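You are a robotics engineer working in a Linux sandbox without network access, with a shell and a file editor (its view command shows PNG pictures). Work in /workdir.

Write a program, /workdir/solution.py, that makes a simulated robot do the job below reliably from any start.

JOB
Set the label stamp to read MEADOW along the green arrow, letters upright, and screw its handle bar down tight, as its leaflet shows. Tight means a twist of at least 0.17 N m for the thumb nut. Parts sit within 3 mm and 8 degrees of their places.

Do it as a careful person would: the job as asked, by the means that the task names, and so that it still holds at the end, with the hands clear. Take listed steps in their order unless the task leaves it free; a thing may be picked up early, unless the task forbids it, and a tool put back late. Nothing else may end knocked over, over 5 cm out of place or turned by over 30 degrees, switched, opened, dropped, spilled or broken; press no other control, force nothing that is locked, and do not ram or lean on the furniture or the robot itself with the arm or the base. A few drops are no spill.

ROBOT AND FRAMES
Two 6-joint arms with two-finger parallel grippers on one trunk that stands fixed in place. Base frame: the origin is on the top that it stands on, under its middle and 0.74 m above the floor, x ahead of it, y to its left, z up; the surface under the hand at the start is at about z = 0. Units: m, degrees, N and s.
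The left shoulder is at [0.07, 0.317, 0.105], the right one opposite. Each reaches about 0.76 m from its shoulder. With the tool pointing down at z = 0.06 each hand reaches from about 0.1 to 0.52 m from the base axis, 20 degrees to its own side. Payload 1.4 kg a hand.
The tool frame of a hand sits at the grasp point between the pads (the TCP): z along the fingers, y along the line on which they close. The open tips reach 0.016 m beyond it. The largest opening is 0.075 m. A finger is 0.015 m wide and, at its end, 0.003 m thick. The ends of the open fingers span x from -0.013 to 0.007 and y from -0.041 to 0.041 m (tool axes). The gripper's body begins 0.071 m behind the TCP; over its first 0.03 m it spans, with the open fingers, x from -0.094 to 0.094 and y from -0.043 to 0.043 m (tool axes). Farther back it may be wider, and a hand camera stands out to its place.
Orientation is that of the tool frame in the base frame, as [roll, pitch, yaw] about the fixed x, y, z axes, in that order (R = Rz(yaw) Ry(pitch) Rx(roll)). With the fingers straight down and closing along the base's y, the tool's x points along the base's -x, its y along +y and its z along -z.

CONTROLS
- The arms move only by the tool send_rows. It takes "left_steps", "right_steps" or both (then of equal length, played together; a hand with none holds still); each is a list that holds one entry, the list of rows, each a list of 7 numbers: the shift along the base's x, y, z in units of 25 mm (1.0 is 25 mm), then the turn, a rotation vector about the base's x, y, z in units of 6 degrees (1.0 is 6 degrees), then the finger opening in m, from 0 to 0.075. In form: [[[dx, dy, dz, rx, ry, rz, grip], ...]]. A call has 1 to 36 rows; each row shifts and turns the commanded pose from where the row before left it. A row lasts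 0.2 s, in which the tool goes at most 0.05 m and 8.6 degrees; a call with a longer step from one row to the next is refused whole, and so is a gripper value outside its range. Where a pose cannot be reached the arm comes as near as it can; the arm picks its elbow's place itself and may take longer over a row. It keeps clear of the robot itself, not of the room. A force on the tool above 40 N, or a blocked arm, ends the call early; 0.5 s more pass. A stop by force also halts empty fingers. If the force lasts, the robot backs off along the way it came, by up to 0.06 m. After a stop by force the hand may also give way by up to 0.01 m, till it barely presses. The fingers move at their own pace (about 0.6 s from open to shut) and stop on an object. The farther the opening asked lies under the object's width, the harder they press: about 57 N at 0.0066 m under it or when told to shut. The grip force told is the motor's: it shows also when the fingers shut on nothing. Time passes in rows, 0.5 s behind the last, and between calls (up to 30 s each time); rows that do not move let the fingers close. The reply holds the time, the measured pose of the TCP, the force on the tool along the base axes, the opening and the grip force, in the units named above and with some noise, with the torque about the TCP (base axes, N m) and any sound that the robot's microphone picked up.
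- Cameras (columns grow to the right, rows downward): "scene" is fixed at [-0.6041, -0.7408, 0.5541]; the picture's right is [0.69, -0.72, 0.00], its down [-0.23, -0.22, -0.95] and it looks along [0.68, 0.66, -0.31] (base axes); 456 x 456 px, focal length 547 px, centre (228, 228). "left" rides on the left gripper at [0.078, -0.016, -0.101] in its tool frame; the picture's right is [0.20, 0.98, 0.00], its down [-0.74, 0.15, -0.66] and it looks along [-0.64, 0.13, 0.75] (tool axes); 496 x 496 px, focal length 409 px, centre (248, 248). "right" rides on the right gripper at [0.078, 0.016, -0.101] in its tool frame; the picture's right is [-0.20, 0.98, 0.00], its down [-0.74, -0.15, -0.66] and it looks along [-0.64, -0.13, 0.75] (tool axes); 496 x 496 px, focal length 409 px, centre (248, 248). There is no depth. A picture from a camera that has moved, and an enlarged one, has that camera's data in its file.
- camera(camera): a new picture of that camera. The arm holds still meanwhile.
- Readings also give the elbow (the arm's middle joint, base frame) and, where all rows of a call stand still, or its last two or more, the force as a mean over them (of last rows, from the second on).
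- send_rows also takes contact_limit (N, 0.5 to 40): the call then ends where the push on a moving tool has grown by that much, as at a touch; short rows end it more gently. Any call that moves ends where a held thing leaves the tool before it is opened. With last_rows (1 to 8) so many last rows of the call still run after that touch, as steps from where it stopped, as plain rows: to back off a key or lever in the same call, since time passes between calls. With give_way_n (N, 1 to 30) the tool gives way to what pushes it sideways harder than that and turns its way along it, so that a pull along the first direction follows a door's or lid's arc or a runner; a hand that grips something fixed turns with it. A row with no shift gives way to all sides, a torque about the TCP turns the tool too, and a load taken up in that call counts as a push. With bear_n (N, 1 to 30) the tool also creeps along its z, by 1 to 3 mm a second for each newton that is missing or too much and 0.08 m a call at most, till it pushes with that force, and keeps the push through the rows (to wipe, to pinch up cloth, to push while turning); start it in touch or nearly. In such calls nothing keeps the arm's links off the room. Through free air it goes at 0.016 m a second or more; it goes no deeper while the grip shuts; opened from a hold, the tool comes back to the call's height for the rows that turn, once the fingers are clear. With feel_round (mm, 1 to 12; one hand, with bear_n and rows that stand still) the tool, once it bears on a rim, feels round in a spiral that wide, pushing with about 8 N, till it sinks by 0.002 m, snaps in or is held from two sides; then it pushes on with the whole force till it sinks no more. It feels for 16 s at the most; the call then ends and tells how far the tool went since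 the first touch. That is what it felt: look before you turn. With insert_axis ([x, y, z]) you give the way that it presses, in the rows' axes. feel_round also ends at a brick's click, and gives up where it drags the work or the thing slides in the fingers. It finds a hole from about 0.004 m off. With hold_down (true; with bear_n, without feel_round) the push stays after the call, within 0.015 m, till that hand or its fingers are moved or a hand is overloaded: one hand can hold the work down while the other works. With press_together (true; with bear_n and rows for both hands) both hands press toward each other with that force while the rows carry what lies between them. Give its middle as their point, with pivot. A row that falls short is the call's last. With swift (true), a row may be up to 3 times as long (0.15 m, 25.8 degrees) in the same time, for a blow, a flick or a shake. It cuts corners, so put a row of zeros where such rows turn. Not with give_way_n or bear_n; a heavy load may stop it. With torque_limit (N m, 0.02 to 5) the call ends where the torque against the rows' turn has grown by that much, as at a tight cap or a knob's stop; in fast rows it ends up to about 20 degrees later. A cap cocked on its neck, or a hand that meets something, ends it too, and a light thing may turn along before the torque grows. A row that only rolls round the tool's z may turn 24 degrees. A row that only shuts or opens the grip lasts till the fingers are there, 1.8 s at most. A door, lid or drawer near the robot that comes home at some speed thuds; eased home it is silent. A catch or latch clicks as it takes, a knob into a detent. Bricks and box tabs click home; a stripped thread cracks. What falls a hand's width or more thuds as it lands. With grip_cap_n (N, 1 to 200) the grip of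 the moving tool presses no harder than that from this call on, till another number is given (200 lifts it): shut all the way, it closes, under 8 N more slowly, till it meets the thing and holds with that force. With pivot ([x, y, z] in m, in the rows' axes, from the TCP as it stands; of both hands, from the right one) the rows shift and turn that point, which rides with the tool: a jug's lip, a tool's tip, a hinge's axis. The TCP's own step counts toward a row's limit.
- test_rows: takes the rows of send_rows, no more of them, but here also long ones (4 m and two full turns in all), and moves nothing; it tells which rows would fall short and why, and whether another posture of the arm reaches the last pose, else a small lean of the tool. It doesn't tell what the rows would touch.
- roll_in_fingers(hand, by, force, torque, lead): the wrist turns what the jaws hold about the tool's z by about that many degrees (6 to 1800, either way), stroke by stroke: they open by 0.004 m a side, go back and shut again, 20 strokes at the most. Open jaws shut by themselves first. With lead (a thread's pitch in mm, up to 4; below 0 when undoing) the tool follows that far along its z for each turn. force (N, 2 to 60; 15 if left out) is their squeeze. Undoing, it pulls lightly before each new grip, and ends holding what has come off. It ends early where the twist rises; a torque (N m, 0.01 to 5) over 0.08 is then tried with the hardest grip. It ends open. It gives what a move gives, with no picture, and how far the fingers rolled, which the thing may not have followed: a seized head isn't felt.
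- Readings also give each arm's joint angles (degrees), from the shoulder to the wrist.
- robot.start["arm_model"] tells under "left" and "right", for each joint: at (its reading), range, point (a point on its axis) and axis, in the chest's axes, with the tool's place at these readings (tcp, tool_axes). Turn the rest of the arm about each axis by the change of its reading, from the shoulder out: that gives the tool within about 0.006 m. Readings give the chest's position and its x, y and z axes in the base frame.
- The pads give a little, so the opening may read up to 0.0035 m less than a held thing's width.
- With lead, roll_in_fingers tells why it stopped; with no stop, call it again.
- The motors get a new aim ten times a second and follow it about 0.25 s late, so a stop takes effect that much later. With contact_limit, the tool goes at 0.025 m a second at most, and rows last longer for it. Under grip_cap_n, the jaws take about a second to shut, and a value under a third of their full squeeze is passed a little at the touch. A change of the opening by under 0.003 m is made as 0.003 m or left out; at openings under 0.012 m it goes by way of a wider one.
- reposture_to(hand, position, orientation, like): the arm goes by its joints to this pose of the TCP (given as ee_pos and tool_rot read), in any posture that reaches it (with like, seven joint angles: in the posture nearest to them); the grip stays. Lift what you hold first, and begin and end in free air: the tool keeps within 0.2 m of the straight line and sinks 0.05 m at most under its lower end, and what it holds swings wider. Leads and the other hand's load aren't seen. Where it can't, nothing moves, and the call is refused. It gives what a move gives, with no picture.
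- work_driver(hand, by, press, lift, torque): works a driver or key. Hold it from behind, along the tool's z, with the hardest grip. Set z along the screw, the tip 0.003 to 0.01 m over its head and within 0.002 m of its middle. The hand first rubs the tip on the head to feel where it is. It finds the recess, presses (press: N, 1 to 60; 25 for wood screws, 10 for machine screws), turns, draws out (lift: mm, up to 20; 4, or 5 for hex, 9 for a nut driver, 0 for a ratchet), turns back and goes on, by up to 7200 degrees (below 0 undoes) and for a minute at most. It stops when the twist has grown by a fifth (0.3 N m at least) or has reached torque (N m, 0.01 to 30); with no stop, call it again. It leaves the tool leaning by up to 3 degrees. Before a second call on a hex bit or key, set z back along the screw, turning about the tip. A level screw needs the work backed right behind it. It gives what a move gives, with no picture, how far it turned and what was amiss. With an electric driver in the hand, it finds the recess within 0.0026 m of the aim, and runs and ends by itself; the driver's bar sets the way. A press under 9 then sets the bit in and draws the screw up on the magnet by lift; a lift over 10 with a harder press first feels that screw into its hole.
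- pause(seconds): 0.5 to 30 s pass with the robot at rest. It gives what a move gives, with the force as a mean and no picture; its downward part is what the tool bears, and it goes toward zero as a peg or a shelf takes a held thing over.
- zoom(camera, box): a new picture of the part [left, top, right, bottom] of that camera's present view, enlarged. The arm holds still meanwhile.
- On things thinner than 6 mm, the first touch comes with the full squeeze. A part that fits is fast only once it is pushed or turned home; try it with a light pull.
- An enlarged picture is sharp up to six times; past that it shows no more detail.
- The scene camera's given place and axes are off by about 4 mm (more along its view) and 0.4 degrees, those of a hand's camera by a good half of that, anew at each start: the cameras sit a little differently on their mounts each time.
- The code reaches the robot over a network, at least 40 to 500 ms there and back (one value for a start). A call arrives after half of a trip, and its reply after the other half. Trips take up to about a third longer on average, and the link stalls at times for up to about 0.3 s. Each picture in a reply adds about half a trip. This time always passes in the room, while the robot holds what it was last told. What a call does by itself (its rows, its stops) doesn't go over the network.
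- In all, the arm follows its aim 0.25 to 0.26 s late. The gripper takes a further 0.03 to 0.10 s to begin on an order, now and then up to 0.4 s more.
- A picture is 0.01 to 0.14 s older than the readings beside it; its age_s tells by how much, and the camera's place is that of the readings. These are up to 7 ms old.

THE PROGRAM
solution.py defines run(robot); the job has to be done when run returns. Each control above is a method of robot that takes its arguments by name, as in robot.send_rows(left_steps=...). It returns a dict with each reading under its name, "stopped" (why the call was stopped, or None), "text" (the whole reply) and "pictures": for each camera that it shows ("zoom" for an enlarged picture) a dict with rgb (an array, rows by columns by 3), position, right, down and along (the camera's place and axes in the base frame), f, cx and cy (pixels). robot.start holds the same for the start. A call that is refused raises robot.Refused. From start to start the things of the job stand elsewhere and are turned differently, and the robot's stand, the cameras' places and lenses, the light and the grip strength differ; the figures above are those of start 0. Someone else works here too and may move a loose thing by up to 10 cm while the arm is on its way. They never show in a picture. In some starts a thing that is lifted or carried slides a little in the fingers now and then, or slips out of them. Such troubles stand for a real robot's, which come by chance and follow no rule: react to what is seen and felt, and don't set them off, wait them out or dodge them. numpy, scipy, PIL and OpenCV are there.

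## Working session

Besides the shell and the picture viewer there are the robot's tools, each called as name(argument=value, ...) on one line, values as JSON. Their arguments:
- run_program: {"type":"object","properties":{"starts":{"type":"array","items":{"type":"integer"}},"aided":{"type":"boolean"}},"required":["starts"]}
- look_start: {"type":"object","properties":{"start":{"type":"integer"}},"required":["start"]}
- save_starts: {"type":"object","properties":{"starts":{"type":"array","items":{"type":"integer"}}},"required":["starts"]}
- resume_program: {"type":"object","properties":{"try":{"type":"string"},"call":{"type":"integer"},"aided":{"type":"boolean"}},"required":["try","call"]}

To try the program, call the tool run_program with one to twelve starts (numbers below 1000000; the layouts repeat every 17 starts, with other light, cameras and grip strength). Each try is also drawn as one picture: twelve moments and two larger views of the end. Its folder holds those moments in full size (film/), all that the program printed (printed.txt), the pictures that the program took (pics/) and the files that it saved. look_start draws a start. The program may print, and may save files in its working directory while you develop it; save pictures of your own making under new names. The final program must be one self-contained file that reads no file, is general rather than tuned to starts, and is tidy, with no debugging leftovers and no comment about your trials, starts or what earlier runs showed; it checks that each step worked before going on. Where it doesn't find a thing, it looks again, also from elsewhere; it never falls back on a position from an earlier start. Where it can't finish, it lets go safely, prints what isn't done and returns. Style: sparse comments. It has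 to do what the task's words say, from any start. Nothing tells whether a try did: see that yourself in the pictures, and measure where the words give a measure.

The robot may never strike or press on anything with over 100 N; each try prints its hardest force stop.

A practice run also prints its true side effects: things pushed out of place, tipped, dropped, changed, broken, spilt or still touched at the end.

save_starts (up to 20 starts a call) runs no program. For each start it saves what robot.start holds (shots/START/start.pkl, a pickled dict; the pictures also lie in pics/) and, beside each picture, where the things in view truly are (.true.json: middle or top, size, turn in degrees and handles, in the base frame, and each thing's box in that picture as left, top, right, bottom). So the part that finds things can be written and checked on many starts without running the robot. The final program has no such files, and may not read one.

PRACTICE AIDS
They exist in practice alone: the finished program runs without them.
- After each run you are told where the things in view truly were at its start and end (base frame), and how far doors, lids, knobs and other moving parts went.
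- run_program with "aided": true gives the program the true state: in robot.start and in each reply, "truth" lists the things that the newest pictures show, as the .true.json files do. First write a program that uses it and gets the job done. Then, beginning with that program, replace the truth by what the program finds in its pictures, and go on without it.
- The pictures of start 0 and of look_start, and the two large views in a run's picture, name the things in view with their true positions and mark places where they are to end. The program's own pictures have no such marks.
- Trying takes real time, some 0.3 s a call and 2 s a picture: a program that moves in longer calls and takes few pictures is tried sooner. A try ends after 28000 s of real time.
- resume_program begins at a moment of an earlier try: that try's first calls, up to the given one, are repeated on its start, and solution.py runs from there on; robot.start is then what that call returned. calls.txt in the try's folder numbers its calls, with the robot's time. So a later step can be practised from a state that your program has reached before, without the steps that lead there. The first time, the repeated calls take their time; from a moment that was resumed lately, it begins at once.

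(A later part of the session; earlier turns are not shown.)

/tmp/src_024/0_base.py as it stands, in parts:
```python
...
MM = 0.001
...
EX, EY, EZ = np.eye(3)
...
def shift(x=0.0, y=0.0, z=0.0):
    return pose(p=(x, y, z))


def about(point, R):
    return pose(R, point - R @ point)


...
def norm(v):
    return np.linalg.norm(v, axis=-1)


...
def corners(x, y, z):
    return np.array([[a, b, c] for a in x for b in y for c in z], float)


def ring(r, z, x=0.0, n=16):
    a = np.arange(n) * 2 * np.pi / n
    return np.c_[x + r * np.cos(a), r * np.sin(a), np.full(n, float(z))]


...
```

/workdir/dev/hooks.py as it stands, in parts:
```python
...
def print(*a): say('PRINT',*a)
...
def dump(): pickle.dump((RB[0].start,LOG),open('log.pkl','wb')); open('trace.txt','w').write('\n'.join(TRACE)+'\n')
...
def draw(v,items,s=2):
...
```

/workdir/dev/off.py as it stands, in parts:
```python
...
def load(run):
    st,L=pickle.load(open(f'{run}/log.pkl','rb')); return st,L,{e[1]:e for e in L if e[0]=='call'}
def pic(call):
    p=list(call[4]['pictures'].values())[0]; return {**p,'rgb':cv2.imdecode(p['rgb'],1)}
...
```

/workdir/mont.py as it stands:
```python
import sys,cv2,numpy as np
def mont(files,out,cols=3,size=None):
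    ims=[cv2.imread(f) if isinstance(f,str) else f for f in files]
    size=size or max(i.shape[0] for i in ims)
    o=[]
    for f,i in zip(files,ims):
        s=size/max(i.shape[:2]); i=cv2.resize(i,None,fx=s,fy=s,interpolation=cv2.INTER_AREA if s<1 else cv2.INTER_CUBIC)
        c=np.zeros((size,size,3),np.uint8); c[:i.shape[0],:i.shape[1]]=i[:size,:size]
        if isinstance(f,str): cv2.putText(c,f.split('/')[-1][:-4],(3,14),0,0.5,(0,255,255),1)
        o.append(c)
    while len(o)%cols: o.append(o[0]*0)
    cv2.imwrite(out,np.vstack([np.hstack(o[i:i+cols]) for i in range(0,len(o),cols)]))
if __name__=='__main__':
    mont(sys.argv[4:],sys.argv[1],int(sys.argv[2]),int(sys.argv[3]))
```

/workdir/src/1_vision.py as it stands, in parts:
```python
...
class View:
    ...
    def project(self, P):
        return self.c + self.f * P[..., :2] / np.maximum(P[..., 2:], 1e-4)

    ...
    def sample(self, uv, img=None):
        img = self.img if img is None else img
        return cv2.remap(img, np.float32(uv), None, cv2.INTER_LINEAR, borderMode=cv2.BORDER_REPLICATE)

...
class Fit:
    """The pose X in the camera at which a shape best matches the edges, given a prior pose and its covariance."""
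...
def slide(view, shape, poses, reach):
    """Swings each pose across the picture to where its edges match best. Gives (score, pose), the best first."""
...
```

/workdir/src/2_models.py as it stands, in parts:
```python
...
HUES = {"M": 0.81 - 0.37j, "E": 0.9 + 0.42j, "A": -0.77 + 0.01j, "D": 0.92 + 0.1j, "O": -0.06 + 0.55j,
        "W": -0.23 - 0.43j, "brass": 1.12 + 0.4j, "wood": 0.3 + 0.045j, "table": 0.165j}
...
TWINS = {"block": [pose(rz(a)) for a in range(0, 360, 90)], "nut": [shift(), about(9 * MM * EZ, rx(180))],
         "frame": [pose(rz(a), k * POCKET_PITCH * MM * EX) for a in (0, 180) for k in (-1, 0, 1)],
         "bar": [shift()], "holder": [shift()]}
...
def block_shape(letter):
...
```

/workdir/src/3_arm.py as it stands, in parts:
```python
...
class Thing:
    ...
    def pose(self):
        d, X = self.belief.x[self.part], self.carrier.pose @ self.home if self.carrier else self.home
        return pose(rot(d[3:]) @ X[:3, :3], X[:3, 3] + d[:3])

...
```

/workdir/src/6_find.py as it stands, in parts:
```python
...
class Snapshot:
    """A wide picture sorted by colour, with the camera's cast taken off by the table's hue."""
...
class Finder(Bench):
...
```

```bash
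cd /workdir; cat dev/hooks.py dev/truth.py dev/x6.py dev/x10.py dev/x11.py dev/off.py dev/t_find.py; ls runs | tail -30; cat /tmp/sub.py
```

```text
# ======== dev hooks
import pickle, time, traceback
np.set_printoptions(linewidth=200, suppress=True, precision=2)
LOG=[]; NPIC=[0]; RB=[None]
def slim(r):
    r=dict(r); r.pop('arm_model',None)
    if r.get('pictures'): r['pictures']={k:{**p,'rgb':cv2.imencode('.png',np.asarray(p['rgb']))[1]} for k,p in r['pictures'].items()}
    return r
class Proxy:
    def __init__(s,r): s._r=r; s.start=r.start; s.Refused=r.Refused; s.n=0; s.t=0; s.truth=r.start.get('truth'); s.last=r.start; RB[0]=s
    def __getattr__(s,name):
        f=getattr(s._r,name)
        def call(**k):
            r=f(**k); s.n+=1; s.t=r.get('t',s.t); s.last=r
            if r.get('pictures'): NPIC[0]+=1; s.truth=r.get('truth')
            LOG.append(('call',s.n,name,k,slim(r)))
            if r.get('stopped'): say('STOPPED',name,r['stopped'])
            if name=='send_rows' and 'out of reach' in r['text']: say('SHORT',[l for l in r['text'].split('\n') if 'out of reach' in l])
            if name=='send_rows' and ('sound' in r['text'] or 'heard' in r['text']): say('SOUND',[l for l in r['text'].split('\n') if 'sound' in l or 'heard' in l])
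            return r
        return call
TRACE=[]
def say(*a): TRACE.append(' '.join(map(str,(f'[{RB[0].n} {RB[0].t:.0f}s]',*a))))
def print(*a): say('PRINT',*a)
import builtins
def dump(): pickle.dump((RB[0].start,LOG),open('log.pkl','wb')); open('trace.txt','w').write('\n'.join(TRACE)+'\n')
def g6(d): return np.r_[d[:3]/MM,d[3:]/DEG]
def draw(v,items,s=2):
    im=cv2.resize(v.rgb[...,::-1],None,fx=s,fy=s,interpolation=cv2.INTER_CUBIC)
    for sh,X in items:
        rows,uv,n=v.edges(sh,X)
        if not len(rows): continue
        d,st=v.measure(rows,uv,n,2)
        for u,a,b in zip(uv,d,st):
            col=(0,255,0) if b>.3 and abs(a)<.6 else (0,255,255) if b>.3 and abs(a)<1.2 else (0,0,255)
            cv2.circle(im,tuple(np.int32(((u+.5)*s-.5)*16)),20,col,-1,cv2.LINE_AA,4)
    return im
_fit=Fit.__init__
def _f(s,views,shape,*a,**k): s.views,s.shape=views,shape; _fit(s,views,shape,*a,**k); FITS.append(s); del FITS[:-12]
FITS=[]; Fit.__init__=_f
def snap(fit,tag): cv2.imwrite(f'd{RB[0].n:04d}_{tag}.jpg'.replace(' ',''),draw(fit.views[-1],[(fit.shape,fit.X)],1.5),[cv2.IMWRITE_JPEG_QUALITY,75])
VERB=1
def wrap_(cls,name,after=None,before=None):
    if not hasattr(cls,name): return
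    f=getattr(cls,name)
    def g(s,*a,**k):
        st=before(s,*a,**k) if before else None
        try: r=f(s,*a,**k)
        except Setback:
            if name=='check_hold' and FITS: say('holdfail',[round(x.share,2) for x in FITS[-6:]]); snap(max(FITS[-6:],key=lambda x:x.share),'hold_FAIL')
            raise
        if after: after(s,r,st,*a,**k)
        return r
    setattr(cls,name,g)
def _lb(s,arm,thing,fit,*a):
    X,H=s.belief.expect(arm,thing); return g6(gap(X,fit.X))
def _la(s,r,st,arm,thing,fit,*a):
    LOG.append(('learn',RB[0].n,arm.hand,thing.name,s.things.index(thing),arm.q.copy(),arm.slack.copy(),fit.X,getattr(fit,'info',None),fit.share,r,arm.mount,thing.pose if thing.known else None,arm.width))
    say('see',arm.hand[0],thing.name,'ok' if r else 'FAIL',f'{fit.share:.2f} n{fit.count:.0f}',st.round(1)); snap(fit,thing.name.replace(' ','')+('' if r else '_FAIL'))
wrap_(Bench,'learn',_la,_lb)
def _ha(s,r,st,arm,*a):
    f=[f for f in FITS if np.allclose(arm.mount@f.X,arm.hold) and f.views[0] is r[-1]]
    if not f: say('hold-unseen',[round(x.share,2) for x in FITS[-7:]]); snap(FITS[-7:][0],'hold_UNSEEN'); return
    f=f[-1]
    LOG.append(('hold',RB[0].n,arm.hand,arm.load.name,f.X,f.share,arm.width,arm.mount))
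    D=arm.hold@inv(st); say('hold',arm.load.name,f'{f.share:.2f} n{f.count:.0f} w{arm.width/MM:.1f}',((carry(arm.hold,arm.load.middle)-carry(st,arm.load.middle))/MM).round(1),(unrot(D[:3,:3])/DEG).round(1)); snap(f,'hold')
wrap_(Bench,'check_hold',_ha,lambda s,arm,*a:arm.hold.copy())
wrap_(Arm,'settle',lambda s,r,st,T,p,w,above=0,**k:say('settle',RB[0].n-st[0],'moves',st[1].round(1),'->',g6(s.miss(T,p,s.q)).round(1)),lambda s,T,p,*a,**k:(RB[0].n,g6(s.miss(T,p,s.q))))
def _fa(s,r,st,path,*a,**k): LOG.append(('follow',RB[0].n,s.hand,st,np.array(path[-1]),s.q.copy(),a,k,s.lag.copy()))
wrap_(Arm,'follow',_fa,lambda s,*a,**k:s.q.copy())
wrap_(Job,'push',lambda s,r,st,arm,*a,**k:say('push z',round(r/MM,1),'calls',RB[0].n-st,RB[0].last.get(arm.hand+'_contact_force')),lambda s,*a,**k:RB[0].n)
def _pa(s,r,st,thing,*a,**k):
    if not r: return say('PLAN none',thing.name,thing.centre.round(3),thing.pose[2,:3].round(1))
    arm,k,goal,stop=r; T=thing.pose@GRASPS[thing.kind].poses[k]
    say('PLAN',thing.name,arm.hand,'at',thing.centre.round(3),'up',thing.pose[2,:3].round(1),'head',round(bearing(-T[:3,0])),'lean',round(np.degrees(np.arcsin(-T[2,0]))),f'w{GRASPS[thing.kind].width[k]/MM:.0f}','goal' if stop is None else ('stop',stop[:2,3].round(2),stop[2,:3].round(1)),f'{time.time()-st:.1f}s')
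wrap_(Handler,'plan',_pa,lambda *a,**k:time.time())
_sb=Setback.__init__
def _s(s,*a): _sb(s,*a); say('SETBACK',*a)
Setback.__init__=_s
def _ia(s,r,st,dq): LOG.append(('inch',RB[0].n,s.hand,st,dq,s.q-st,s.trim.copy()))
wrap_(Arm,'inch',_ia,lambda s,*a,**k:s.q.copy())

def _sa(s,r,st,arm,thing,views,*a):
    F=[f for f in FITS[-3:] if f.views is views and f.shape is thing.shape]
    if not r and F:
        f=max(F,key=lambda f:f.share); say('sightfail',arm.hand[0],thing.name,f'{f.share:.2f} n{f.count:.0f}'); snap(f,thing.name+'_NOSIGHT')
wrap_(Bench,'sight',_sa)
wrap_(Job,'sits',lambda s,r,st,arm,thing,place,*a:say('SITS',thing.name,r,g6(gap(place,thing.seat)).round(1) if r else (s.belief.x[thing.part][:3]/MM).round(1)))
wrap_(Job,'see_nut',lambda s,r,st,arm,nut:say('NUT',(nut.seat[:3,3]/MM).round(1)))
wrap_(Arm,'barred',lambda s,r,st,path:r and say('barred',s.hand,len(path),r[:8],np.round(path[-1]),RB[0].last['text'].split('(')[-1][:70]))
def _ida(s,r,st,arm,thing,views,*a):
    if r is None and FITS and FITS[-1].views is views:
        f=max([f for f in FITS if f.views is views],key=lambda f:f.share); say('noid',thing.name,f'{f.share:.2f} n{f.count:.0f}')
        if f.share>.55: snap(f,thing.name+'_NOID')
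wrap_(Finder,'identify',_ida)
wrap_(Bench,'adopt',lambda s,r,st,arm,thing,fit:say('ADOPT',thing.name,r,*((thing.centre.round(3),thing.pose[2,:3].round(2),round(bearing(thing.pose[:3,0]))) if r else ())))
wrap_(Finder,'go_and_look',lambda s,r,st,*a:say('lookout',r.hand,r.q.round()))
wrap_(Job,'tighten',lambda s,r,st,arm,path:say('tighten',round(r,2),'turned',round(st[0]-arm.q[5],1),'w',arm.width,[e[4][arm.hand+'_wrist_torque'][2] for e in LOG[st[1]:] if e[0]=='call']),lambda s,arm,path:(arm.q[5],len(LOG)))
wrap_(Job,'circle',lambda s,r,st,nut:say('circle',r[0].hand,len(r[1])*4,'lean',round(np.degrees(np.arccos(-r[1][0][2,2])))))
wrap_(Job,'attempt',None,lambda s,action,*a:say('STEP',action.__name__,*[getattr(x,'name',getattr(x,'hand','')) for x in a]))
def _ma(s,r,st): LOG.append(('mount',s.hand,s.mount)); say('mount',s.hand,r,round(FITS[-1].share,2),g6(gap(st,s.mount)).round(1))
wrap_(Arm,'find_mount',_ma,lambda s:s.mount)
def from_truth(job,T):
    by=lambda n:[t for t in T if t['name']==n]
    P=lambda t,z=0:pose(rz(t['yaw']),[*t['centre'][:2],z])
    job.frame.put(P(by('stamp frame')[0],PLATE_TOP*MM),3*MM,1)
    job.holder.put(P(by('letter holder')[0]),3*MM,1)
    job.leaflet.put(P(by('stamp leaflet')[0])@shift(y=-.0965),3*MM,1)
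    job.bar.put(P(by('handle bar')[0]),3*MM,1)
    for b,t in zip(job.blocks,by('letter block')): b.put(P(t),3*MM,1)
    for b,t in zip(job.nuts,by('thumb nut')): b.put(P(t),3*MM,1)
def calib(job):
    for arm in job.arms:
        m=arm.mount; say('mount',arm.find_mount(),g6(gap(m,arm.mount)))
    for arm in job.arms[::-1]:
        job.use(arm)
        az=bearing(job.frame.centre-arm.chain.base); d=norm((job.frame.centre-arm.chain.base)[:2])
        for da,roll,sh in ((0,0,15),(12,-45,20),(-12,45,20)):
            q=np.array([az+da,sh,-10,-15,0,roll*0.0+(-da*3)]); job.travel(arm,arm.tool(q))
            v=arm.see()
            for t in (job.frame,*job.parts):
                uv=v.project(carry(inv(arm.camera()),t.centre))
                if v.inside(uv,30) and uv[1]<260: job.sight(arm,t,[v] if t.radius>.05 else [job.close_up(arm,v,carry(inv(arm.camera()),t.centre),.06)])
        say(arm.hand,job.belief.x[arm.part][:18])
def run(robot):
    robot=Proxy(robot); t0=time.time()
    try:
        job=Job(robot); job.work()
        say('leaflet',job.leaflet.known and (job.leaflet.pose[:2,3].round(3),round(bearing(job.leaflet.pose[:3,0]))),'holder',job.holder.known)
    except Exception: say('CRASH',traceback.format_exc())
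    dump()
    builtins.print(f'calls {robot.n} pics {NPIC[0]} real {time.time()-t0:.0f}s cpu {time.process_time():.0f}s rss {__import__("resource").getrusage(0).ru_maxrss>>10}MB')
    for l in [l for l in TRACE if 'PRINT' in l or 'CRASH' in l][-4:]: builtins.print(l[-300:])
import random
def inject(job):
    rnd=random.Random(str(job.robot.start['right_ee_pos']))
    plan={rnd.choice(job.blocks[:3]).name:rnd.uniform(.3,.9),rnd.choice(job.blocks[3:]).name:rnd.uniform(.8,1),'handle bar':rnd.uniform(.1,.6),'thumb nut 1':rnd.uniform(.7,1)}
    say('INJECT plan',plan)
    follow=Arm.follow
    def f(arm,path,pace=0.04,press=False,**o):
        if arm.load and arm.load.name in plan and pace>=0.02 and len(path)>15:
            u=plan.pop(arm.load.name); follow(arm,path[:max(1,int(u*len(path)))],pace)
            say('INJECT drop',arm.load.name,carry(arm.tool()@arm.hold,arm.load.middle).round(3),'in frame',carry(inv(job.frame.pose)@arm.tool()@arm.hold,arm.load.middle).round(3))
            arm.grip(0.06); arm.grip(0); arm.aim=None
            raise Setback('injected slip')
        return follow(arm,path,pace,press,**o)
    Arm.follow=f
def run(robot):
    robot=Proxy(robot); t0=time.time()
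    try:
        job=Job(robot); inject(job); job.work()
    except Exception: say('CRASH',traceback.format_exc())
    dump()
    builtins.print(f'calls {robot.n} pics {NPIC[0]} real {time.time()-t0:.0f}s cpu {time.process_time():.0f}s')
    for l in [l for l in TRACE if 'PRINT' in l or 'CRASH' in l][-3:]: builtins.print(l[-300:])
import random
def tell(job,t):
    k={'block':'letter block','nut':'thumb nut'}.get(t.kind,t.name); c=t.centre if t.known else t.last
    T=[u for u in (job.robot.truth or []) if u['name']==k]
    if T: u=min(T,key=lambda u:norm(c-u['centre'])); say('TRUTH',t.name,t.known,c.round(3),u['centre'],'tilt',u['tilt'])
def persist(job,*step,n=7):
    for i in range(n):
        if job.attempt(*step): return i
        any(job.attempt(job.free_hands) for _ in range(3))
    return 'FAILED'
def lay(job,t,rest):
    g=GRASPS[t.kind]; keep=g.final; g.final=keep|True
    try:
        job.find([t]); goals=job.stops(t,job.ground(t),[t.rests()[rest]],90)
        arm,place=job.fetch(t,inv(job.frame.pose)@goals,0.012); job.set_down(arm,job.frame.pose@place)
    finally: g.final=keep
    tell(job,t); t.lose(t.centre); t.shunned=0
def drop(job,t,rnd):
    job.find([t]); arm,place=job.fetch(t,job.pocket(t)[None],.025)
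    X=job.frame.pose@pose(rz(rnd.uniform(-20,20)),[place[0,3]+rnd.uniform(-.015,.015),rnd.uniform(-.018,.018),rnd.uniform(.03,.045)])
    job.travel(arm,X@inv(arm.hold)); say('INJECT drop',t.name); arm.grip(.06); arm.grip(0); arm.aim=None
    raise Setback('injected slip')
def dragtest(job,t):
    job.find([t]); a=t.centre; up=t.pose[2,:3].round(1); job.drag(t); want=t.last-a; job.find([t]); RES.append(f'drag {t.name} {up} want {(want[:2]/MM).round()} got {((t.centre-a)[:2]/MM).round()} {t.pose[2,:3].round(1)}')
RES=[]
def scenario(job):
    rnd=random.Random(str(job.robot.start['right_ee_pos'])); B=job.blocks; n=job.nuts[0]
    RES.append(f'survey {persist(job,job.survey)}')
    persist(job,dragtest,job,B[5],n=1); persist(job,dragtest,job,job.nuts[1],n=1)
    persist(job,lay,job,B[4],rnd.choice([1,2,3,4]),n=2); persist(job,dragtest,job,B[4],n=1)
    for b in rnd.sample(B[:4],3):
        persist(job,drop,job,b,rnd,n=1); RES.append(f'dropped {b.name} {persist(job,job.set_letter,b)}')
    persist(job,lay,job,job.bar,rnd.choice([1,2]),n=2); RES.append(f'lying bar {persist(job,job.set_bar)}')
    persist(job,lay,job,n,5,n=3); RES.append(f'flipped nut {persist(job,job.set_nut,n)}')
def run(robot):
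    robot=Proxy(robot); t0=time.time()
    try: scenario(Job(robot))
    except Exception: say('CRASH',traceback.format_exc())
    dump()
    builtins.print(f'calls {robot.n} pics {NPIC[0]} real {time.time()-t0:.0f}s cpu {time.process_time():.0f}s'); builtins.print('\n'.join(RES))
    for l in [l for l in TRACE if 'CRASH' in l][-3:]: builtins.print(l[-400:])
import pickle,time,glob,sys
for f in sorted(glob.glob('/workdir/src/[0-9]_*.py')): exec(open(f).read())
exec('def draw'+open('/workdir/dev/hooks.py').read().split('def draw')[1].split('_fit=')[0])
sys.path.insert(0,'/workdir')
from mont import mont
np.set_printoptions(linewidth=220,suppress=True,precision=2)
def g6(d): return np.r_[d[:3]/MM,d[3:]/DEG]
def load(run):
    st,L=pickle.load(open(f'{run}/log.pkl','rb')); return st,L,{e[1]:e for e in L if e[0]=='call'}
def pic(call):
    p=list(call[4]['pictures'].values())[0]; return {**p,'rgb':cv2.imdecode(p['rgb'],1)}
def readq(K,r,h): return K.ik(pose(Rotation.from_euler('xyz',r[h+'_tool_rot'],degrees=True).as_matrix(),r[h+'_ee_pos']))
def plot(panels,out='p.png',cols=3,size=420):
    """panels: (title,[(x,y,style)],xlim,ylim)"""
    ims=[]; COL={'b':(200,60,0),'r':(0,0,220),'g':(0,150,0),'k':(0,0,0),'m':(200,0,200),'c':(200,180,0)}
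    for p in panels:
        t,S=p[:2]; ax=np.concatenate([np.ravel(s[0]) for s in S]); ay=np.concatenate([np.ravel(s[1]) for s in S])
        xl=p[2] if len(p)>2 and p[2] else (ax.min(),ax.max()+1e-9); yl=p[3] if len(p)>3 else (ay.min(),ay.max()+1e-9)
        im=np.full((size,size,3),255,np.uint8)
        f=lambda x,y:(int(30+(x-xl[0])/(xl[1]-xl[0])*(size-40)),int(size-20-(y-yl[0])/(yl[1]-yl[0])*(size-40)))
        for k,l in enumerate((xl,yl)):
            st=10**np.floor(np.log10((l[1]-l[0])/2.5)); st*=[1,2,5][int((l[1]-l[0])/st>9)+int((l[1]-l[0])/st>18)]
            for v in np.arange(np.ceil(l[0]/st)*st,l[1],st):
                a,b=(f(v,yl[0]),f(v,yl[1])) if k==0 else (f(xl[0],v),f(xl[1],v))
                cv2.line(im,a,b,(215,)*3); cv2.putText(im,f'{round(v,6):g}',(a[0]-8,size-5) if k==0 else (0,a[1]+4),0,.35,(0,0,0))
        for x,y,s in S:
            P=[f(a,b) for a,b in zip(x,y)]
            if '-' in s: cv2.polylines(im,[np.int32(P)],False,COL[s[0]],1,cv2.LINE_AA)
            if '.' in s:
                for q in P: cv2.circle(im,q,2,COL[s[0]],-1)
        cv2.putText(im,str(t),(35,14),0,.5,(0,0,0)); ims.append(im)
    while len(ims)%cols: ims.append(ims[0]*0+255)
    cv2.imwrite(out,np.vstack([np.hstack(ims[i:i+cols]) for i in range(0,len(ims),cols)]))
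exec(open('/workdir/dev/off.py').read())
import os
os.makedirs('/tmp/o',exist_ok=True); os.chdir('/tmp/o')
exec(open('/workdir/dev/hooks.py').read())
class Fake:
    Refused=ValueError
    def __init__(s,st): s.start=st; s.n=0; s.t=0
    def camera(s,camera): return {**s.call[4],'pictures':{camera:pic(s.call)}}
    def zoom(s,camera,box):
        c=np.array(box).reshape(2,2).mean(0)
        for z in s.zooms:
            if norm(np.array(z[3]['box']).reshape(2,2).mean(0)-c)<12: return {'pictures':{'zoom':pic(z)}}
        p=pic(s.call); l,t,r,b=box; k=448/(r-l); say('fakezoom')
        return {'pictures':{'zoom':{**p,'rgb':cv2.resize(p['rgb'][t:b,l:r],None,fx=k,fy=k,interpolation=cv2.INTER_CUBIC),'f':p['f']*k,'cx':(p['cx']-l)*k,'cy':(p['cy']-t)*k}}}
for S in sys.argv[1:]:
    st,L,C=load(f'/workdir/runs/{S.split(":")[0]}'); R=Fake(st); RB[0]=R; TRACE.clear()
    for f in glob.glob('*.jpg'): os.remove(f)
    job=Job(R); A={a.hand:a for a in job.arms}
    for e in L:
        if e[0]=='mount': A[e[1]].mount=e[2]
    calls=[e for e in L if e[0]=='call'][:int((S+':999').split(':')[1])]; truth={}
    t0=time.time()
    for i,e in enumerate(calls):
        if e[2] not in('zoom','camera','test_rows'):
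            for a in job.arms: a.note(e[4])
        if e[2]=='camera' and i>1:
            R.call,R.n,R.zooms=e,e[1],[]
            for z in calls[i+1:]:
                if z[2]!='zoom': break
                R.zooms.append(z)
            for t in e[4]['truth']: truth[(t['name'],*t['centre'])]=t
            say('LEADS',np.round(job.look_round(A[e[3]['camera']])[1],2).tolist())
    open(f'/tmp/o/trace{S}.txt','w').write('\n'.join(TRACE))
    out=[]
    for t in job.things:
        if not t.known: out.append(t.name+' MISSING'); continue
        c=t.centre if t.kind!='leaflet' else carry(t.pose,[0,.0965,0])
        k={'block':'letter block','nut':'thumb nut','leaflet':'stamp leaflet'}.get(t.kind,t.name)
        u=min((u for u in truth.values() if u['name']==k),key=lambda u:norm(c[:2]-u['centre'][:2]))
        out.append(f"{t.name.split()[-1]} {norm(c[:2]-u['centre'][:2])/MM:.0f}mm {(bearing(t.pose[:3,0])-u['yaw']+180)%360-180:.0f}"+('' if t.pose[2,2]>.99 else ' LYING'))
    builtins.print(S,f'{time.time()-t0:.0f}s',' | '.join(out))
    builtins.print('rss',__import__('resource').getrusage(0).ru_maxrss>>10)
020_start40
020_start41
020_start42
020_start43
020_start44
020_start45
020_start47
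020_start49
020_start50
021_start52
021_start53
021_start57
021_start59
021_start62
021_start64
022_start41
022_start62
022_start64
023_start41
023_start64
024_start68
024_start72
024_start75
024_start77
024_start80
024_start82
025_start86
025_start87
025_start90
025_start96
def sub(f,a,b,n=1):
    p=f if '/' in f else '/workdir/src/'+f
    s=open(p).read(); assert s.count(a)>=1,(f,a); open(p,'w').write(s.replace(a,b) if n==0 else s.replace(a,b,n))
```

```bash
cd /workdir; grep -n "see \|ADOPT\|lookout\|SETBACK\|mount" runs/025_start86/trace.txt | cut -c1-150 | head -70
```

```text
2:[1 0s] mount left True 1.0 [3.1 1.4 5.2 0.  0.  0. ]
3:[2 0s] mount right True 1.0 [1.6 0.8 2.7 0.  0.  0. ]
6:[5 0s] see r handle bar ok 0.96 n91 [-0.2  2.3 -4.3  4.1  0.4 -0. ]
7:[5 0s] ADOPT handle bar True [ 0.36 -0.32  0.03] [-0.  0.  1.] 144
8:[11 18s] lookout right [ 45.   0.  -2.  -5. -10.  55.]
13:[14 18s] see r thumb nut 1 FAIL 0.95 n93 [-0.   0.8  2.6  6.9  0.1 -0. ]
14:[14 18s] see r thumb nut 1 ok 0.82 n93 [ -0.5  -0.2   1.1   0.9   0.8 -11.2]
15:[14 18s] ADOPT thumb nut 1 True [ 0.2  -0.15  0.01] [-0.  0.  1.] -5
16:[14 18s] see r thumb nut 1 FAIL 0.99 n93 [121.9  72.    9.3   6.    0.2   4.6]
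17:[14 18s] see r thumb nut 2 FAIL 0.99 n93 [-0.1  0.7  9.3  6.   0.5 -0. ]
19:[14 18s] ADOPT thumb nut 2 False
20:[14 18s] see r stamp frame FAIL 0.90 n337 [-0.8 -0.  28.5 -0.1  6.4 -0. ]
21:[14 18s] ADOPT stamp frame False
24:[17 31s] lookout right [ 45. -13.  11.  -5. -10.  55.]
25:[18 31s] see r thumb nut 1 ok 0.82 n94 [ 3.  -2.5  1.7  1.3  0.  13.2]
29:[20 31s] see r thumb nut 1 FAIL 0.97 n94 [107.9  90.7  10.2   5.3   1.2  11.7]
30:[20 31s] see r thumb nut 2 FAIL 0.97 n94 [-0.2  0.6 10.2  5.2  1.7 -0. ]
32:[20 31s] ADOPT thumb nut 2 False
33:[20 31s] see r stamp frame FAIL 0.86 n283 [-0.7 -0.1 26.9 -0.6  5.3 -0. ]
34:[20 31s] ADOPT stamp frame False
37:[23 47s] lookout right [ 45.  35. -45.  -5. -10.  55.]
38:[25 47s] see r letter M FAIL 1.00 n123 [ 1.8  0.4 11.9  1.2 -6.  -0. ]
39:[25 47s] ADOPT letter M False
45:[27 47s] see r letter holder ok 0.99 n84 [ 0.3 -0.1 15.8 -0.5 -2.  -0. ]
46:[27 47s] ADOPT letter holder True [0.34 0.38 0.01] [-0. -0.  1.] 89
47:[30 57s] lookout right [ 45.  20. -28.  -5. -10.  55.]
48:[31 57s] see r letter holder ok 0.93 n86 [-0.1 -6.4  5.4 -0.1 -0.6 -0.6]
49:[32 57s] see r letter M FAIL 1.00 n126 [ 1.4  0.5  9.5  1.6 -4.9 -0. ]
50:[32 57s] ADOPT letter M False
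53:[33 57s] see r stamp frame FAIL 0.87 n316 [-0.7 -0.1 18.6 -0.8  5.3 -0. ]
54:[33 57s] ADOPT stamp frame False
56:[36 65s] lookout right [ 60.  36. -46.  -5. -10.  55.]
58:[38 65s] see r letter A FAIL 0.99 n120 [ 1.2  1.  31.   3.5 -4.2 -0. ]
59:[38 65s] ADOPT letter A False
60:[39 65s] see r letter D FAIL 1.00 n90 [ 0.9 -1.4 23.9 -4.8 -3.1  0. ]
61:[39 65s] ADOPT letter D False
64:[40 65s] see r stamp frame FAIL 0.81 n236 [-0.8  0.7 11.8  5.6  5.7 -0. ]
65:[40 65s] ADOPT stamp frame False
68:[43 75s] lookout right [ 75.  36. -47.  -4. -10.  55.]
70:[45 75s] see r letter A FAIL 1.00 n114 [ 1.   1.4 22.6  4.8 -3.3 -0. ]
71:[45 75s] ADOPT letter A False
72:[46 75s] see r letter W FAIL 0.95 n163 [-0.2  1.8 19.2  6.   0.6 -0. ]
73:[46 75s] ADOPT letter W False
76:[49 84s] lookout right [ 75.  35. -45.  -5.  -8. 105.]
77:[51 84s] see r letter A FAIL 1.00 n131 [ 1.1  1.5 23.1  4.9 -3.7 -0. ]
78:[51 84s] ADOPT letter A False
79:[52 84s] see r letter W FAIL 1.00 n112 [-0.1  1.8 19.   6.1  0.3 -0. ]
80:[52 84s] ADOPT letter W False
81:[55 91s] lookout right [ 75.  20. -28.  -5.  -8. 105.]
82:[57 91s] see r letter A FAIL 1.00 n135 [ 1.   1.4 23.4  4.9 -3.3 -0. ]
83:[57 91s] ADOPT letter A False
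84:[58 91s] see r letter W FAIL 0.99 n161 [-0.1  1.8 19.6  6.   0.4 -0. ]
85:[58 91s] ADOPT letter W False
87:[61 99s] lookout right [ 75.  20. -27.  -5. -10.  55.]
89:[63 99s] see r letter A FAIL 0.99 n116 [ 1.   1.4 23.9  4.8 -3.2 -0. ]
90:[63 99s] ADOPT letter A False
91:[64 99s] see r letter W FAIL 1.00 n153 [-0.2  1.8 19.8  6.   0.6  0. ]
92:[64 99s] ADOPT letter W False
99:[70 104s] SETBACK no free way for the right arm
105:[76 106s] SETBACK no free way for the right arm
106:[79 114s] lookout right [-30. -12.  10.  -5.  -8. 105.]
107:[80 114s] see r handle bar ok 0.96 n154 [-15.2   2.1  11.6  -1.4   2.4   0.9]
111:[85 122s] lookout right [-30. -11.  10.  -5. -10.  55.]
112:[86 122s] see r handle bar ok 0.97 n134 [-2.1 -0.1  4.  -0.8  1.1 -0.1]
117:[93 134s] lookout right [-45. -12.  10.  -5. -10.  55.]
118:[94 134s] see r handle bar ok 0.88 n28 [-3.9 -0.4  2.3 -0.5  0.7 -0. ]
123:[100 144s] lookout right [-45.   0.  -2.  -5. -10.  55.]
128:[107 156s] lookout right [-45.   0.  -2.  -5.  -0.   0.]
135:[114 168s] lookout right [-45.  20. -27.  -5.  -0.  -0.]
142:[122 182s] lookout right [-45.  21. -28.  -5. -10.  55.]
```

```bash
cd /workdir; grep "INJECT\|SETBACK\|ADOPT.*True\|PLAN\|CRASH\|STOPPED\|noid\|lookout\|STEP" runs/025_start86/trace.txt | cut -c1-150 | awk -F'[][ ]' '$2>=625 && $2<=720'; echo; grep "INJECT\|SETBACK\|ADOPT.*True\|PLAN\|CRASH\|STOPPED\|noid\|STEP" runs/025_start96/trace.txt | cut -c1-150 | awk -F'[][ ]' '$2>=340 && $2<=460'
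```

```text
[627 1012s] STEP drop  letter A 
[629 1012s] PLAN letter A left at [0.24 0.22 0.02] up [-0.  0.  1.] head 68 lean 0 w24 goal 0.4s
[643 1034s] STOPPED send_rows stopped in row 6 (left hand): the held thing left the tool; the commanded pose is now the measured one
[643 1034s] SETBACK the left arm stopped in row 6 (left hand): the held thing left the tool; the commanded pose is now the measured one
[643 1034s] STEP free_hands
[644 1035s] SETBACK the letter A slipped out
[647 1040s] STEP set_letter letter A
[649 1040s] noid letter A 0.38 n74
[652 1045s] lookout left [-15. -12.  10.  -5. -10.  55.]
[654 1045s] noid letter A 0.51 n84
[657 1051s] lookout left [-15. -12.  10.  -5.  -8. 105.]
[659 1051s] noid letter A 0.37 n64
[662 1059s] lookout left [-60. -12.  10.  -5. -10.  55.]
[666 1063s] lookout left [-60. -25.  25.  -5. -10.  55.]
[670 1069s] lookout left [ 30. -25.  25.  -5.  -9.  56.]
[674 1077s] lookout left [  0.   0.  -2.  -5.  10. -55.]
[678 1081s] lookout left [-45.  -1.  -2.  -5.  10. -56.]
[682 1086s] lookout left [-60.  20. -28.  -5.  10. -55.]
[686 1090s] lookout left [-30.  21. -28.  -5.  11. -55.]
[690 1096s] lookout left [ 30.  20. -28.  -5.  10. -54.]
[694 1101s] lookout left [ 75.   0.  -2.  -5.  11. -55.]
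[698 1105s] lookout left [ 60. -25.  25.  -5.  10. -54.]
[702 1112s] lookout left [-75. -25.  25.  -5.  10. -56.]
[706 1117s] lookout left [ -75.   20.  -28.   -5.    8. -105.]
[710 1124s] lookout left [  -0.   21.  -28.   -5.    8. -105.]
[717 1135s] lookout right [-45. -12.  10.  -6.  -0.  -0.]

[340 498s] SETBACK the letter M slipped out
[343 503s] STEP set_letter letter M
[360 515s] noid letter M 0.46 n78
[365 526s] noid letter M 0.55 n55
[370 538s] noid letter M 0.49 n75
[375 548s] noid letter M 0.56 n88
[420 611s] noid letter M 0.59 n20
[432 630s] noid letter M 0.48 n61
[433 630s] noid letter M 0.52 n61
[434 630s] noid letter M 0.59 n62
[439 638s] noid letter M 0.50 n61
[440 638s] noid letter M 0.53 n61
[445 647s] noid letter M 0.45 n65
[446 647s] noid letter M 0.51 n62
[447 647s] noid letter M 0.75 n24
[452 655s] noid letter M 0.44 n64
[453 655s] noid letter M 0.50 n50
[454 655s] noid letter M 0.47 n61
[459 663s] noid letter M 0.52 n62
[460 663s] noid letter M 0.48 n62
```

```bash
cd /workdir; cp -r src /tmp/src_025; grep -H "noid letter" runs/02[0-5]*/trace.txt | awk -F'[/:]' '{print $2}' | sort | uniq -c; for r in 022_start41 022_start62 022_start64 023_start41 023_start64 024_start68 024_start72 024_start75 024_start77 024_start80 024_start82 025_start87 025_start90; do echo $r; grep "ADOPT.*True" runs/$r/trace.txt | python3 -c "
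import sys,re
for l in sys.stdin:
    m=re.findall(r'\[([^\]]*)\]',l)
    up=[abs(float(x)) for x in m[2].split()]
    if max(up)<0.97: print('   ',l.strip()[:110])
"; done
```

```text
      2 020_start37
      7 020_start41
      2 020_start43
      1 020_start44
      3 020_start49
      3 020_start50
      5 021_start52
      3 021_start53
      3 021_start57
      2 021_start59
     10 021_start62
      2 021_start64
     14 024_start68
      7 024_start72
     13 024_start75
      4 024_start77
      2 024_start80
      5 024_start82
     66 025_start86
     24 025_start87
      4 025_start90
    100 025_start96
022_start41
022_start62
022_start64
023_start41
023_start64
024_start68
024_start72
024_start75
024_start77
024_start80
024_start82
025_start87
025_start90grep: runs/022_start41/trace.txt: No such file or directory
grep: runs/022_start62/trace.txt: No such file or directory
grep: runs/022_start64/trace.txt: No such file or directory
grep: runs/023_start41/trace.txt: No such file or directory
grep: runs/023_start64/trace.txt: No such file or directory
```

```bash
cd /workdir; cat > dev/t_tilt.py <<'EOF'
exec(open('/workdir/dev/off.py').read())
CASES=[('025_start86',n,'A') for n in (649,654,659)]+[('025_start96',n,'M') for n in (360,365,370,375)]
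data={}
ims=[]
for run,n,c in CASES:
    if run not in data: data[run]=load('/workdir/runs/'+run)
    st,L,C=data[run]; e=C[n]; print(run,n,e[2],e[3],[ (t['centre'],t['tilt'],t['yaw']) for t in e[4]['truth'] if t['name']=='letter block' and t['tilt']>10])
    ims.append(pic(e)['rgb'][...,::-1])
pickle.dump([(run,n,c,pic(data[run][2][n])) for run,n,c in CASES],open('/tmp/tilt.pkl','wb'))
ims+= [ims[0]*0]
cv2.imwrite('/workdir/p.png',np.vstack([np.hstack([cv2.resize(i,(330,330)) for i in ims[k:k+4]]) for k in (0,4)]))
EOF
python3 dev/t_tilt.py
```

```text
025_start86 649 zoom {'camera': 'left', 'box': [183, 25, 295, 137]} [([0.261, 0.225, 0.017], 45, 107.0), ([0.445, -0.216, 0.01], 90, 109.0), ([0.207, 0.132, 0.012], 90, -9.0)]
025_start86 654 zoom {'camera': 'left', 'box': [261, 92, 360, 191]} [([0.261, 0.225, 0.017], 45, 107.0), ([0.445, -0.216, 0.01], 90, 109.0), ([0.207, 0.132, 0.012], 90, -9.0)]
025_start86 659 zoom {'camera': 'left', 'box': [227, 129, 320, 222]} [([0.261, 0.225, 0.017], 45, 107.0), ([0.445, -0.216, 0.01], 90, 109.0), ([0.207, 0.132, 0.012], 90, -9.0)]
025_start96 360 zoom {'camera': 'left', 'box': [246, 233, 330, 317]} [([0.36, 0.121, 0.04], 50, -74.0), ([0.376, -0.183, 0.012], 90, -178.0), ([0.206, -0.031, 0.01], 90, 61.0)]
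025_start96 365 zoom {'camera': 'left', 'box': [254, 124, 342, 212]} [([0.36, 0.121, 0.04], 50, -74.0), ([0.376, -0.183, 0.012], 90, -178.0), ([0.206, -0.031, 0.01], 90, 61.0)]
025_start96 370 zoom {'camera': 'left', 'box': [196, 168, 280, 252]} [([0.36, 0.121, 0.04], 50, -74.0), ([0.376, -0.183, 0.012], 90, -178.0), ([0.206, -0.031, 0.01], 90, 61.0)]
025_start96 375 zoom {'camera': 'left', 'box': [270, 63, 364, 157]} [([0.36, 0.121, 0.04], 50, -74.0), ([0.376, -0.183, 0.012], 90, -178.0), ([0.206, -0.031, 0.01], 90, 61.0)]
```

View /workdir/p.png

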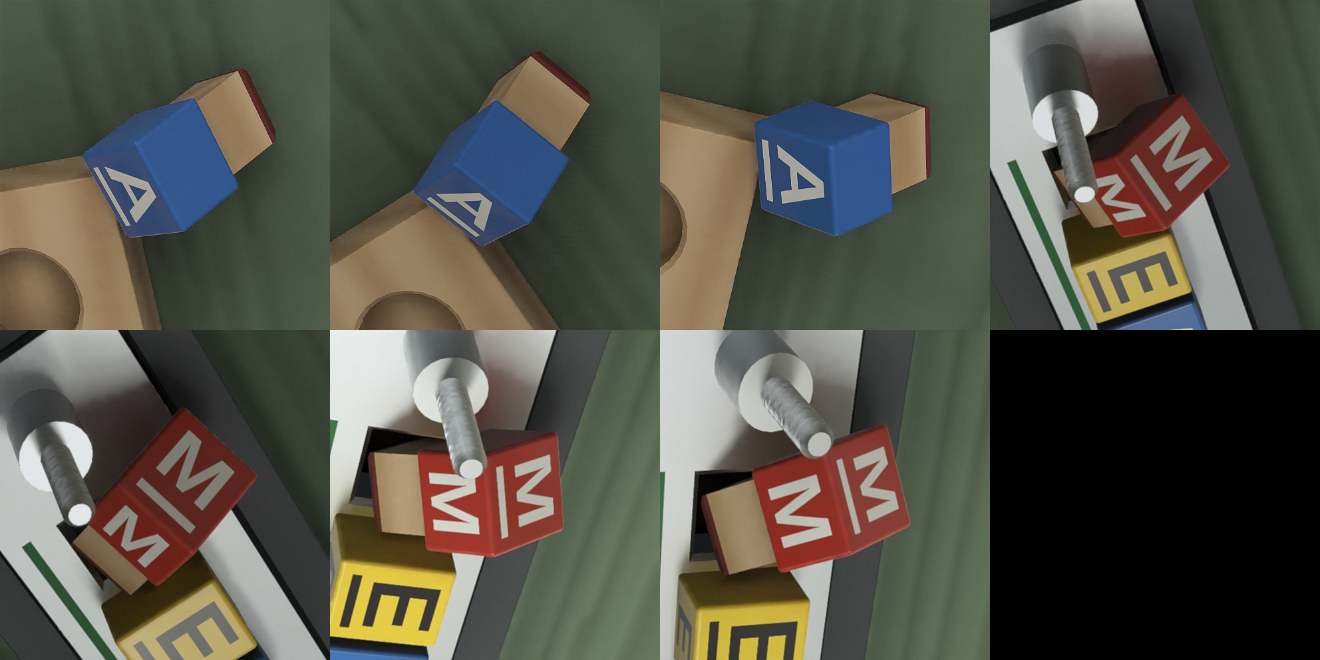

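```bash
cd /workdir; cat > dev/t_tilt2.py <<'EOF'
exec(open('/workdir/dev/off.py').read())
D=pickle.load(open('/tmp/tilt.pkl','rb'))
LOOSE=Finder.LOOSE
CUBE=[about(25.5*MM*EZ,R) for R in Rotation.create_group('O').as_matrix()]
def best(views,shape,starts,reaches):
    fits=[Fit(views,shape,X,X,LOOSE,reaches) for X in starts]
    return max(fits,key=lambda fit: fit.share if fit.share<0.78 else 1+(fit.share-0.7)*fit.count)
mode=sys.argv[1]; N=int(sys.argv[2]); K=int(sys.argv[3])
ims=[]; tot=0; cnt=0
for run,n,c,p in D:
    v=View(p); shape=block_shape(c); out=[]
    for seed in range(4):
        t0=time.time()
        ray=v.ray(v.size/2); h=[.015,.025,.04,.03][seed]+(c=='M')*.01; P=ray*(v.told[2,3]-h)/(-v.told[2,:3]@ray)
        Rs=Rotation.random(N,random_state=seed).as_matrix()
        poses=[pose(R,P)@shift(z=-.027) for R in Rs]
        reach=120
        starts=slide(v,shape,poses,reach)
        fit=best([v],shape,[X for _,X in starts[:K]],(reach//7,reach//10,6,4,3,2,2)); s1=fit.share
        tw=CUBE if mode=='cube' else TWINS['block']
        for _ in range(2):
            if mode=='cubeslide':
                S=slide(v,shape,[fit.X@t for t in CUBE],40); fit=best([v],shape,[fit.X]+[X for _,X in S[:8]],(reach//8,10,6,4,3,2,2))
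            else: fit=best([v],shape,[fit.X@t for t in tw],(reach//8,10,6,4,3,2,2))
        X=v.told@fit.X
        out.append(f'{s1:.2f}>{fit.share:.2f} n{fit.count:.0f} t{np.degrees(np.arccos(X[2,2])):.0f} {time.time()-t0:.0f}s'); tot+=fit.share>.8; cnt+=1
    print(n,c,' | '.join(out))
    ims.append(draw(v,[(shape,fit.X)],1))
print(tot,cnt)
ims+= [ims[0]*0]
cv2.imwrite('/workdir/p.png',np.vstack([np.hstack([cv2.resize(i,(330,330)) for i in ims[k:k+4]]) for k in (0,4)]))
EOF
(python3 dev/t_tilt2.py cube 300 10 > /tmp/a.txt &  python3 dev/t_tilt2.py four 1000 15 > /tmp/b.txt; wait); cat /tmp/a.txt /tmp/b.txt
```

```text
649 A 0.61>0.65 n72 t62 3s | 0.48>0.50 n84 t132 3s | 0.54>0.58 n52 t157 3s | 0.62>0.99 n119 t47 3s
654 A 0.59>0.67 n81 t59 3s | 1.00>1.00 n119 t47 3s | 0.67>0.64 n86 t102 3s | 1.00>1.00 n119 t47 3s
659 A 0.44>0.43 n86 t124 3s | 1.00>1.00 n118 t47 3s | 0.43>0.44 n60 t151 3s | 1.00>1.00 n118 t47 3s
360 M 0.45>0.48 n64 t133 3s | 0.53>0.60 n66 t161 3s | 0.48>0.50 n64 t86 3s | 0.44>0.54 n74 t56 3s
365 M 0.48>0.54 n68 t143 3s | 0.54>0.54 n83 t148 3s | 0.44>0.45 n80 t150 3s | 0.63>0.61 n68 t124 3s
370 M 0.54>0.55 n62 t108 3s | 0.55>0.53 n74 t136 3s | 0.52>0.52 n61 t142 3s | 0.57>0.58 n62 t108 3s
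375 M 0.48>0.50 n68 t165 3s | 0.61>0.61 n86 t124 3s | 0.47>0.44 n66 t104 3s | 0.50>0.61 n49 t65 3s
5 28
649 A 0.65>0.61 n62 t65 8s | 0.61>0.57 n62 t94 8s | 0.98>0.99 n119 t47 8s | 0.53>0.45 n61 t155 7s
654 A 0.63>0.64 n78 t112 8s | 0.53>0.51 n74 t150 8s | 0.67>0.64 n86 t102 8s | 1.00>1.00 n119 t47 8s
659 A 0.57>0.57 n61 t123 8s | 1.00>1.00 n118 t47 8s | 0.65>0.65 n62 t130 8s | 1.00>1.00 n118 t47 8s
360 M 0.65>0.66 n96 t131 9s | 0.60>0.53 n68 t156 9s | 0.62>0.66 n67 t155 10s | 0.65>0.64 n90 t160 10s
365 M 0.52>0.53 n64 t119 10s | 0.61>0.59 n68 t120 10s | 0.61>0.56 n93 t79 10s | 0.63>0.63 n68 t124 10s
370 M 0.61>0.58 n74 t132 9s | 0.55>0.53 n74 t136 8s | 0.53>0.49 n78 t144 8s | 0.57>0.58 n62 t108 9s
375 M 0.55>0.43 n64 t153 10s | 0.61>0.61 n86 t124 10s | 0.50>0.46 n90 t139 10s | 0.77>0.74 n68 t106 10s
4 28
```

```bash
cd /workdir; cat > dev/t_tilt3.py <<'EOF'
exec(open('/workdir/dev/off.py').read())
D=pickle.load(open('/tmp/tilt.pkl','rb'))
LOOSE=Finder.LOOSE
def best(views,shape,starts,reaches):
    fits=[Fit(views,shape,X,X,LOOSE,reaches) for X in starts]
    return max(fits,key=lambda fit: fit.share if fit.share<0.78 else 1+(fit.share-0.7)*fit.count)
def like(shot,hue):
    share=shot.hue/hue
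    return (np.abs(share)>0.55)&(np.abs(np.angle(share))<(0.24 if hue.real>0 else 0.45))
HEAD=corners((-10,10),(-12,12),(-8.5,8.5))*MM
SH=corners((-5,5),(-5,5),(-12,-17,-22))*MM
def tumbled(view,hue,P,N,seed):
    shot=Snapshot(view,np.ones(view.rgb.shape[:2],np.uint8))
    m=cv2.morphologyEx(np.uint8(like(shot,hue)),cv2.MORPH_OPEN,np.ones((3,3)))
    m=cv2.morphologyEx(m,cv2.MORPH_CLOSE,np.ones((21,21)))
    n,lab,stats,cen=cv2.connectedComponentsWithStats(m); i=1+stats[1:,4].argmax()
    uv=np.argwhere(lab==i)[:,::-1]
    dirs=ring(1,0,n=24)[:,:2]
    h=(uv@dirs.T).max(0)
    R=Rotation.random(N,random_state=seed).as_matrix()
    Q=view.project(HEAD@R.transpose(0,2,1)+P); c=view.project(P)
    H=((Q-c)@dirs.T).max(1)
    mid=h@dirs/12; h0=h-dirs@mid
    s=(H@h0)/(H*H).sum(1)
    err=np.sqrt(((H*s[:,None]-h0)**2).mean(1))/h0.mean()
    T=view.ray(mid)*(norm(P)/s)[:,None]
    q=view.project(SH@R.transpose(0,2,1)+T[:,None])
    wood=np.float32(shot.classes[...,1]>0); G=np.where(lab==i,0.5,wood).astype(np.float32)
    w=view.sample(q,G).mean(1)
    cost=err/0.02-3*w+(np.log(s)/0.15)**2
    o=np.argsort(cost)
    return [pose(R[k],T[k])@shift(z=-.0255) for k in o[:int(sys.argv[3])]],m,shot
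N=int(sys.argv[1]); K=int(sys.argv[2])
ims=[]; tot=0; cnt=0
for run,n,c,p in D:
    v=View(p); shape=block_shape(c); out=[]
    for seed in range(4):
        t0=time.time()
        ray=v.ray(v.size/2); h=[.015,.025,.04,.03][seed]+(c=='M')*.01; P=ray*(v.told[2,3]-h)/(-v.told[2,:3]@ray)
        poses,m,shot=tumbled(v,HUES[c],P,N,seed)
        reach=int(sys.argv[4])
        starts=slide(v,shape,poses,reach)
        fit=best([v],shape,[X for _,X in starts[:K]],(17,12,6,4,3,2,2)); s1=fit.share
        fit=best([v],shape,[fit.X@t for t in TWINS['block']],(15,6,4,3,2,2))
        X=v.told@fit.X
        out.append(f'{s1:.2f}>{fit.share:.2f} n{fit.count:.0f} t{np.degrees(np.arccos(X[2,2])):.0f} {time.time()-t0:.0f}s'); tot+=fit.share>.8; cnt+=1
    print(n,c,' | '.join(out))
    im=draw(v,[(shape,fit.X)],1); cv2.drawContours(im,cv2.findContours(m,cv2.RETR_LIST,1)[0],-1,(255,255,255),1); cv2.drawContours(im,cv2.findContours(shot.classes[...,1].copy(),cv2.RETR_LIST,1)[0],-1,(255,0,255),1); ims.append(im)
print(tot,cnt)
ims+= [ims[0]*0]
cv2.imwrite('/workdir/p.png',np.vstack([np.hstack([cv2.resize(i,(330,330)) for i in ims[k:k+4]]) for k in (0,4)]))
EOF
python3 dev/t_tilt3.py 20000 8 200 28
```

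```text
649 A 0.99>0.99 n119 t47 2s | 0.99>0.99 n119 t47 2s | 1.00>0.99 n119 t47 2s | 0.99>0.99 n119 t47 2s
654 A 1.00>1.00 n119 t47 2s | 1.00>1.00 n119 t47 2s | 1.00>1.00 n119 t47 2s | 1.00>1.00 n119 t47 2s
659 A 1.00>1.00 n118 t47 2s | 1.00>1.00 n118 t47 2s | 1.00>1.00 n118 t47 2s | 1.00>1.00 n118 t47 2s
360 M 0.63>0.63 n115 t43 2s | 0.96>0.96 n167 t49 2s | 0.95>0.96 n167 t49 2s | 0.58>0.58 n176 t53 2s
365 M 0.97>0.98 n180 t49 2s | 0.98>0.98 n180 t49 2s | 0.98>0.98 n180 t49 2s | 0.98>0.98 n180 t49 2s
370 M 0.96>0.96 n169 t48 2s | 0.96>0.96 n169 t48 2s | 0.96>0.96 n169 t48 2s | 0.96>0.96 n169 t48 2s
375 M 0.96>0.95 n182 t48 2s | 0.95>0.95 n182 t48 2s | 0.96>0.95 n182 t48 2s | 0.96>0.96 n182 t48 2s
26 28
```

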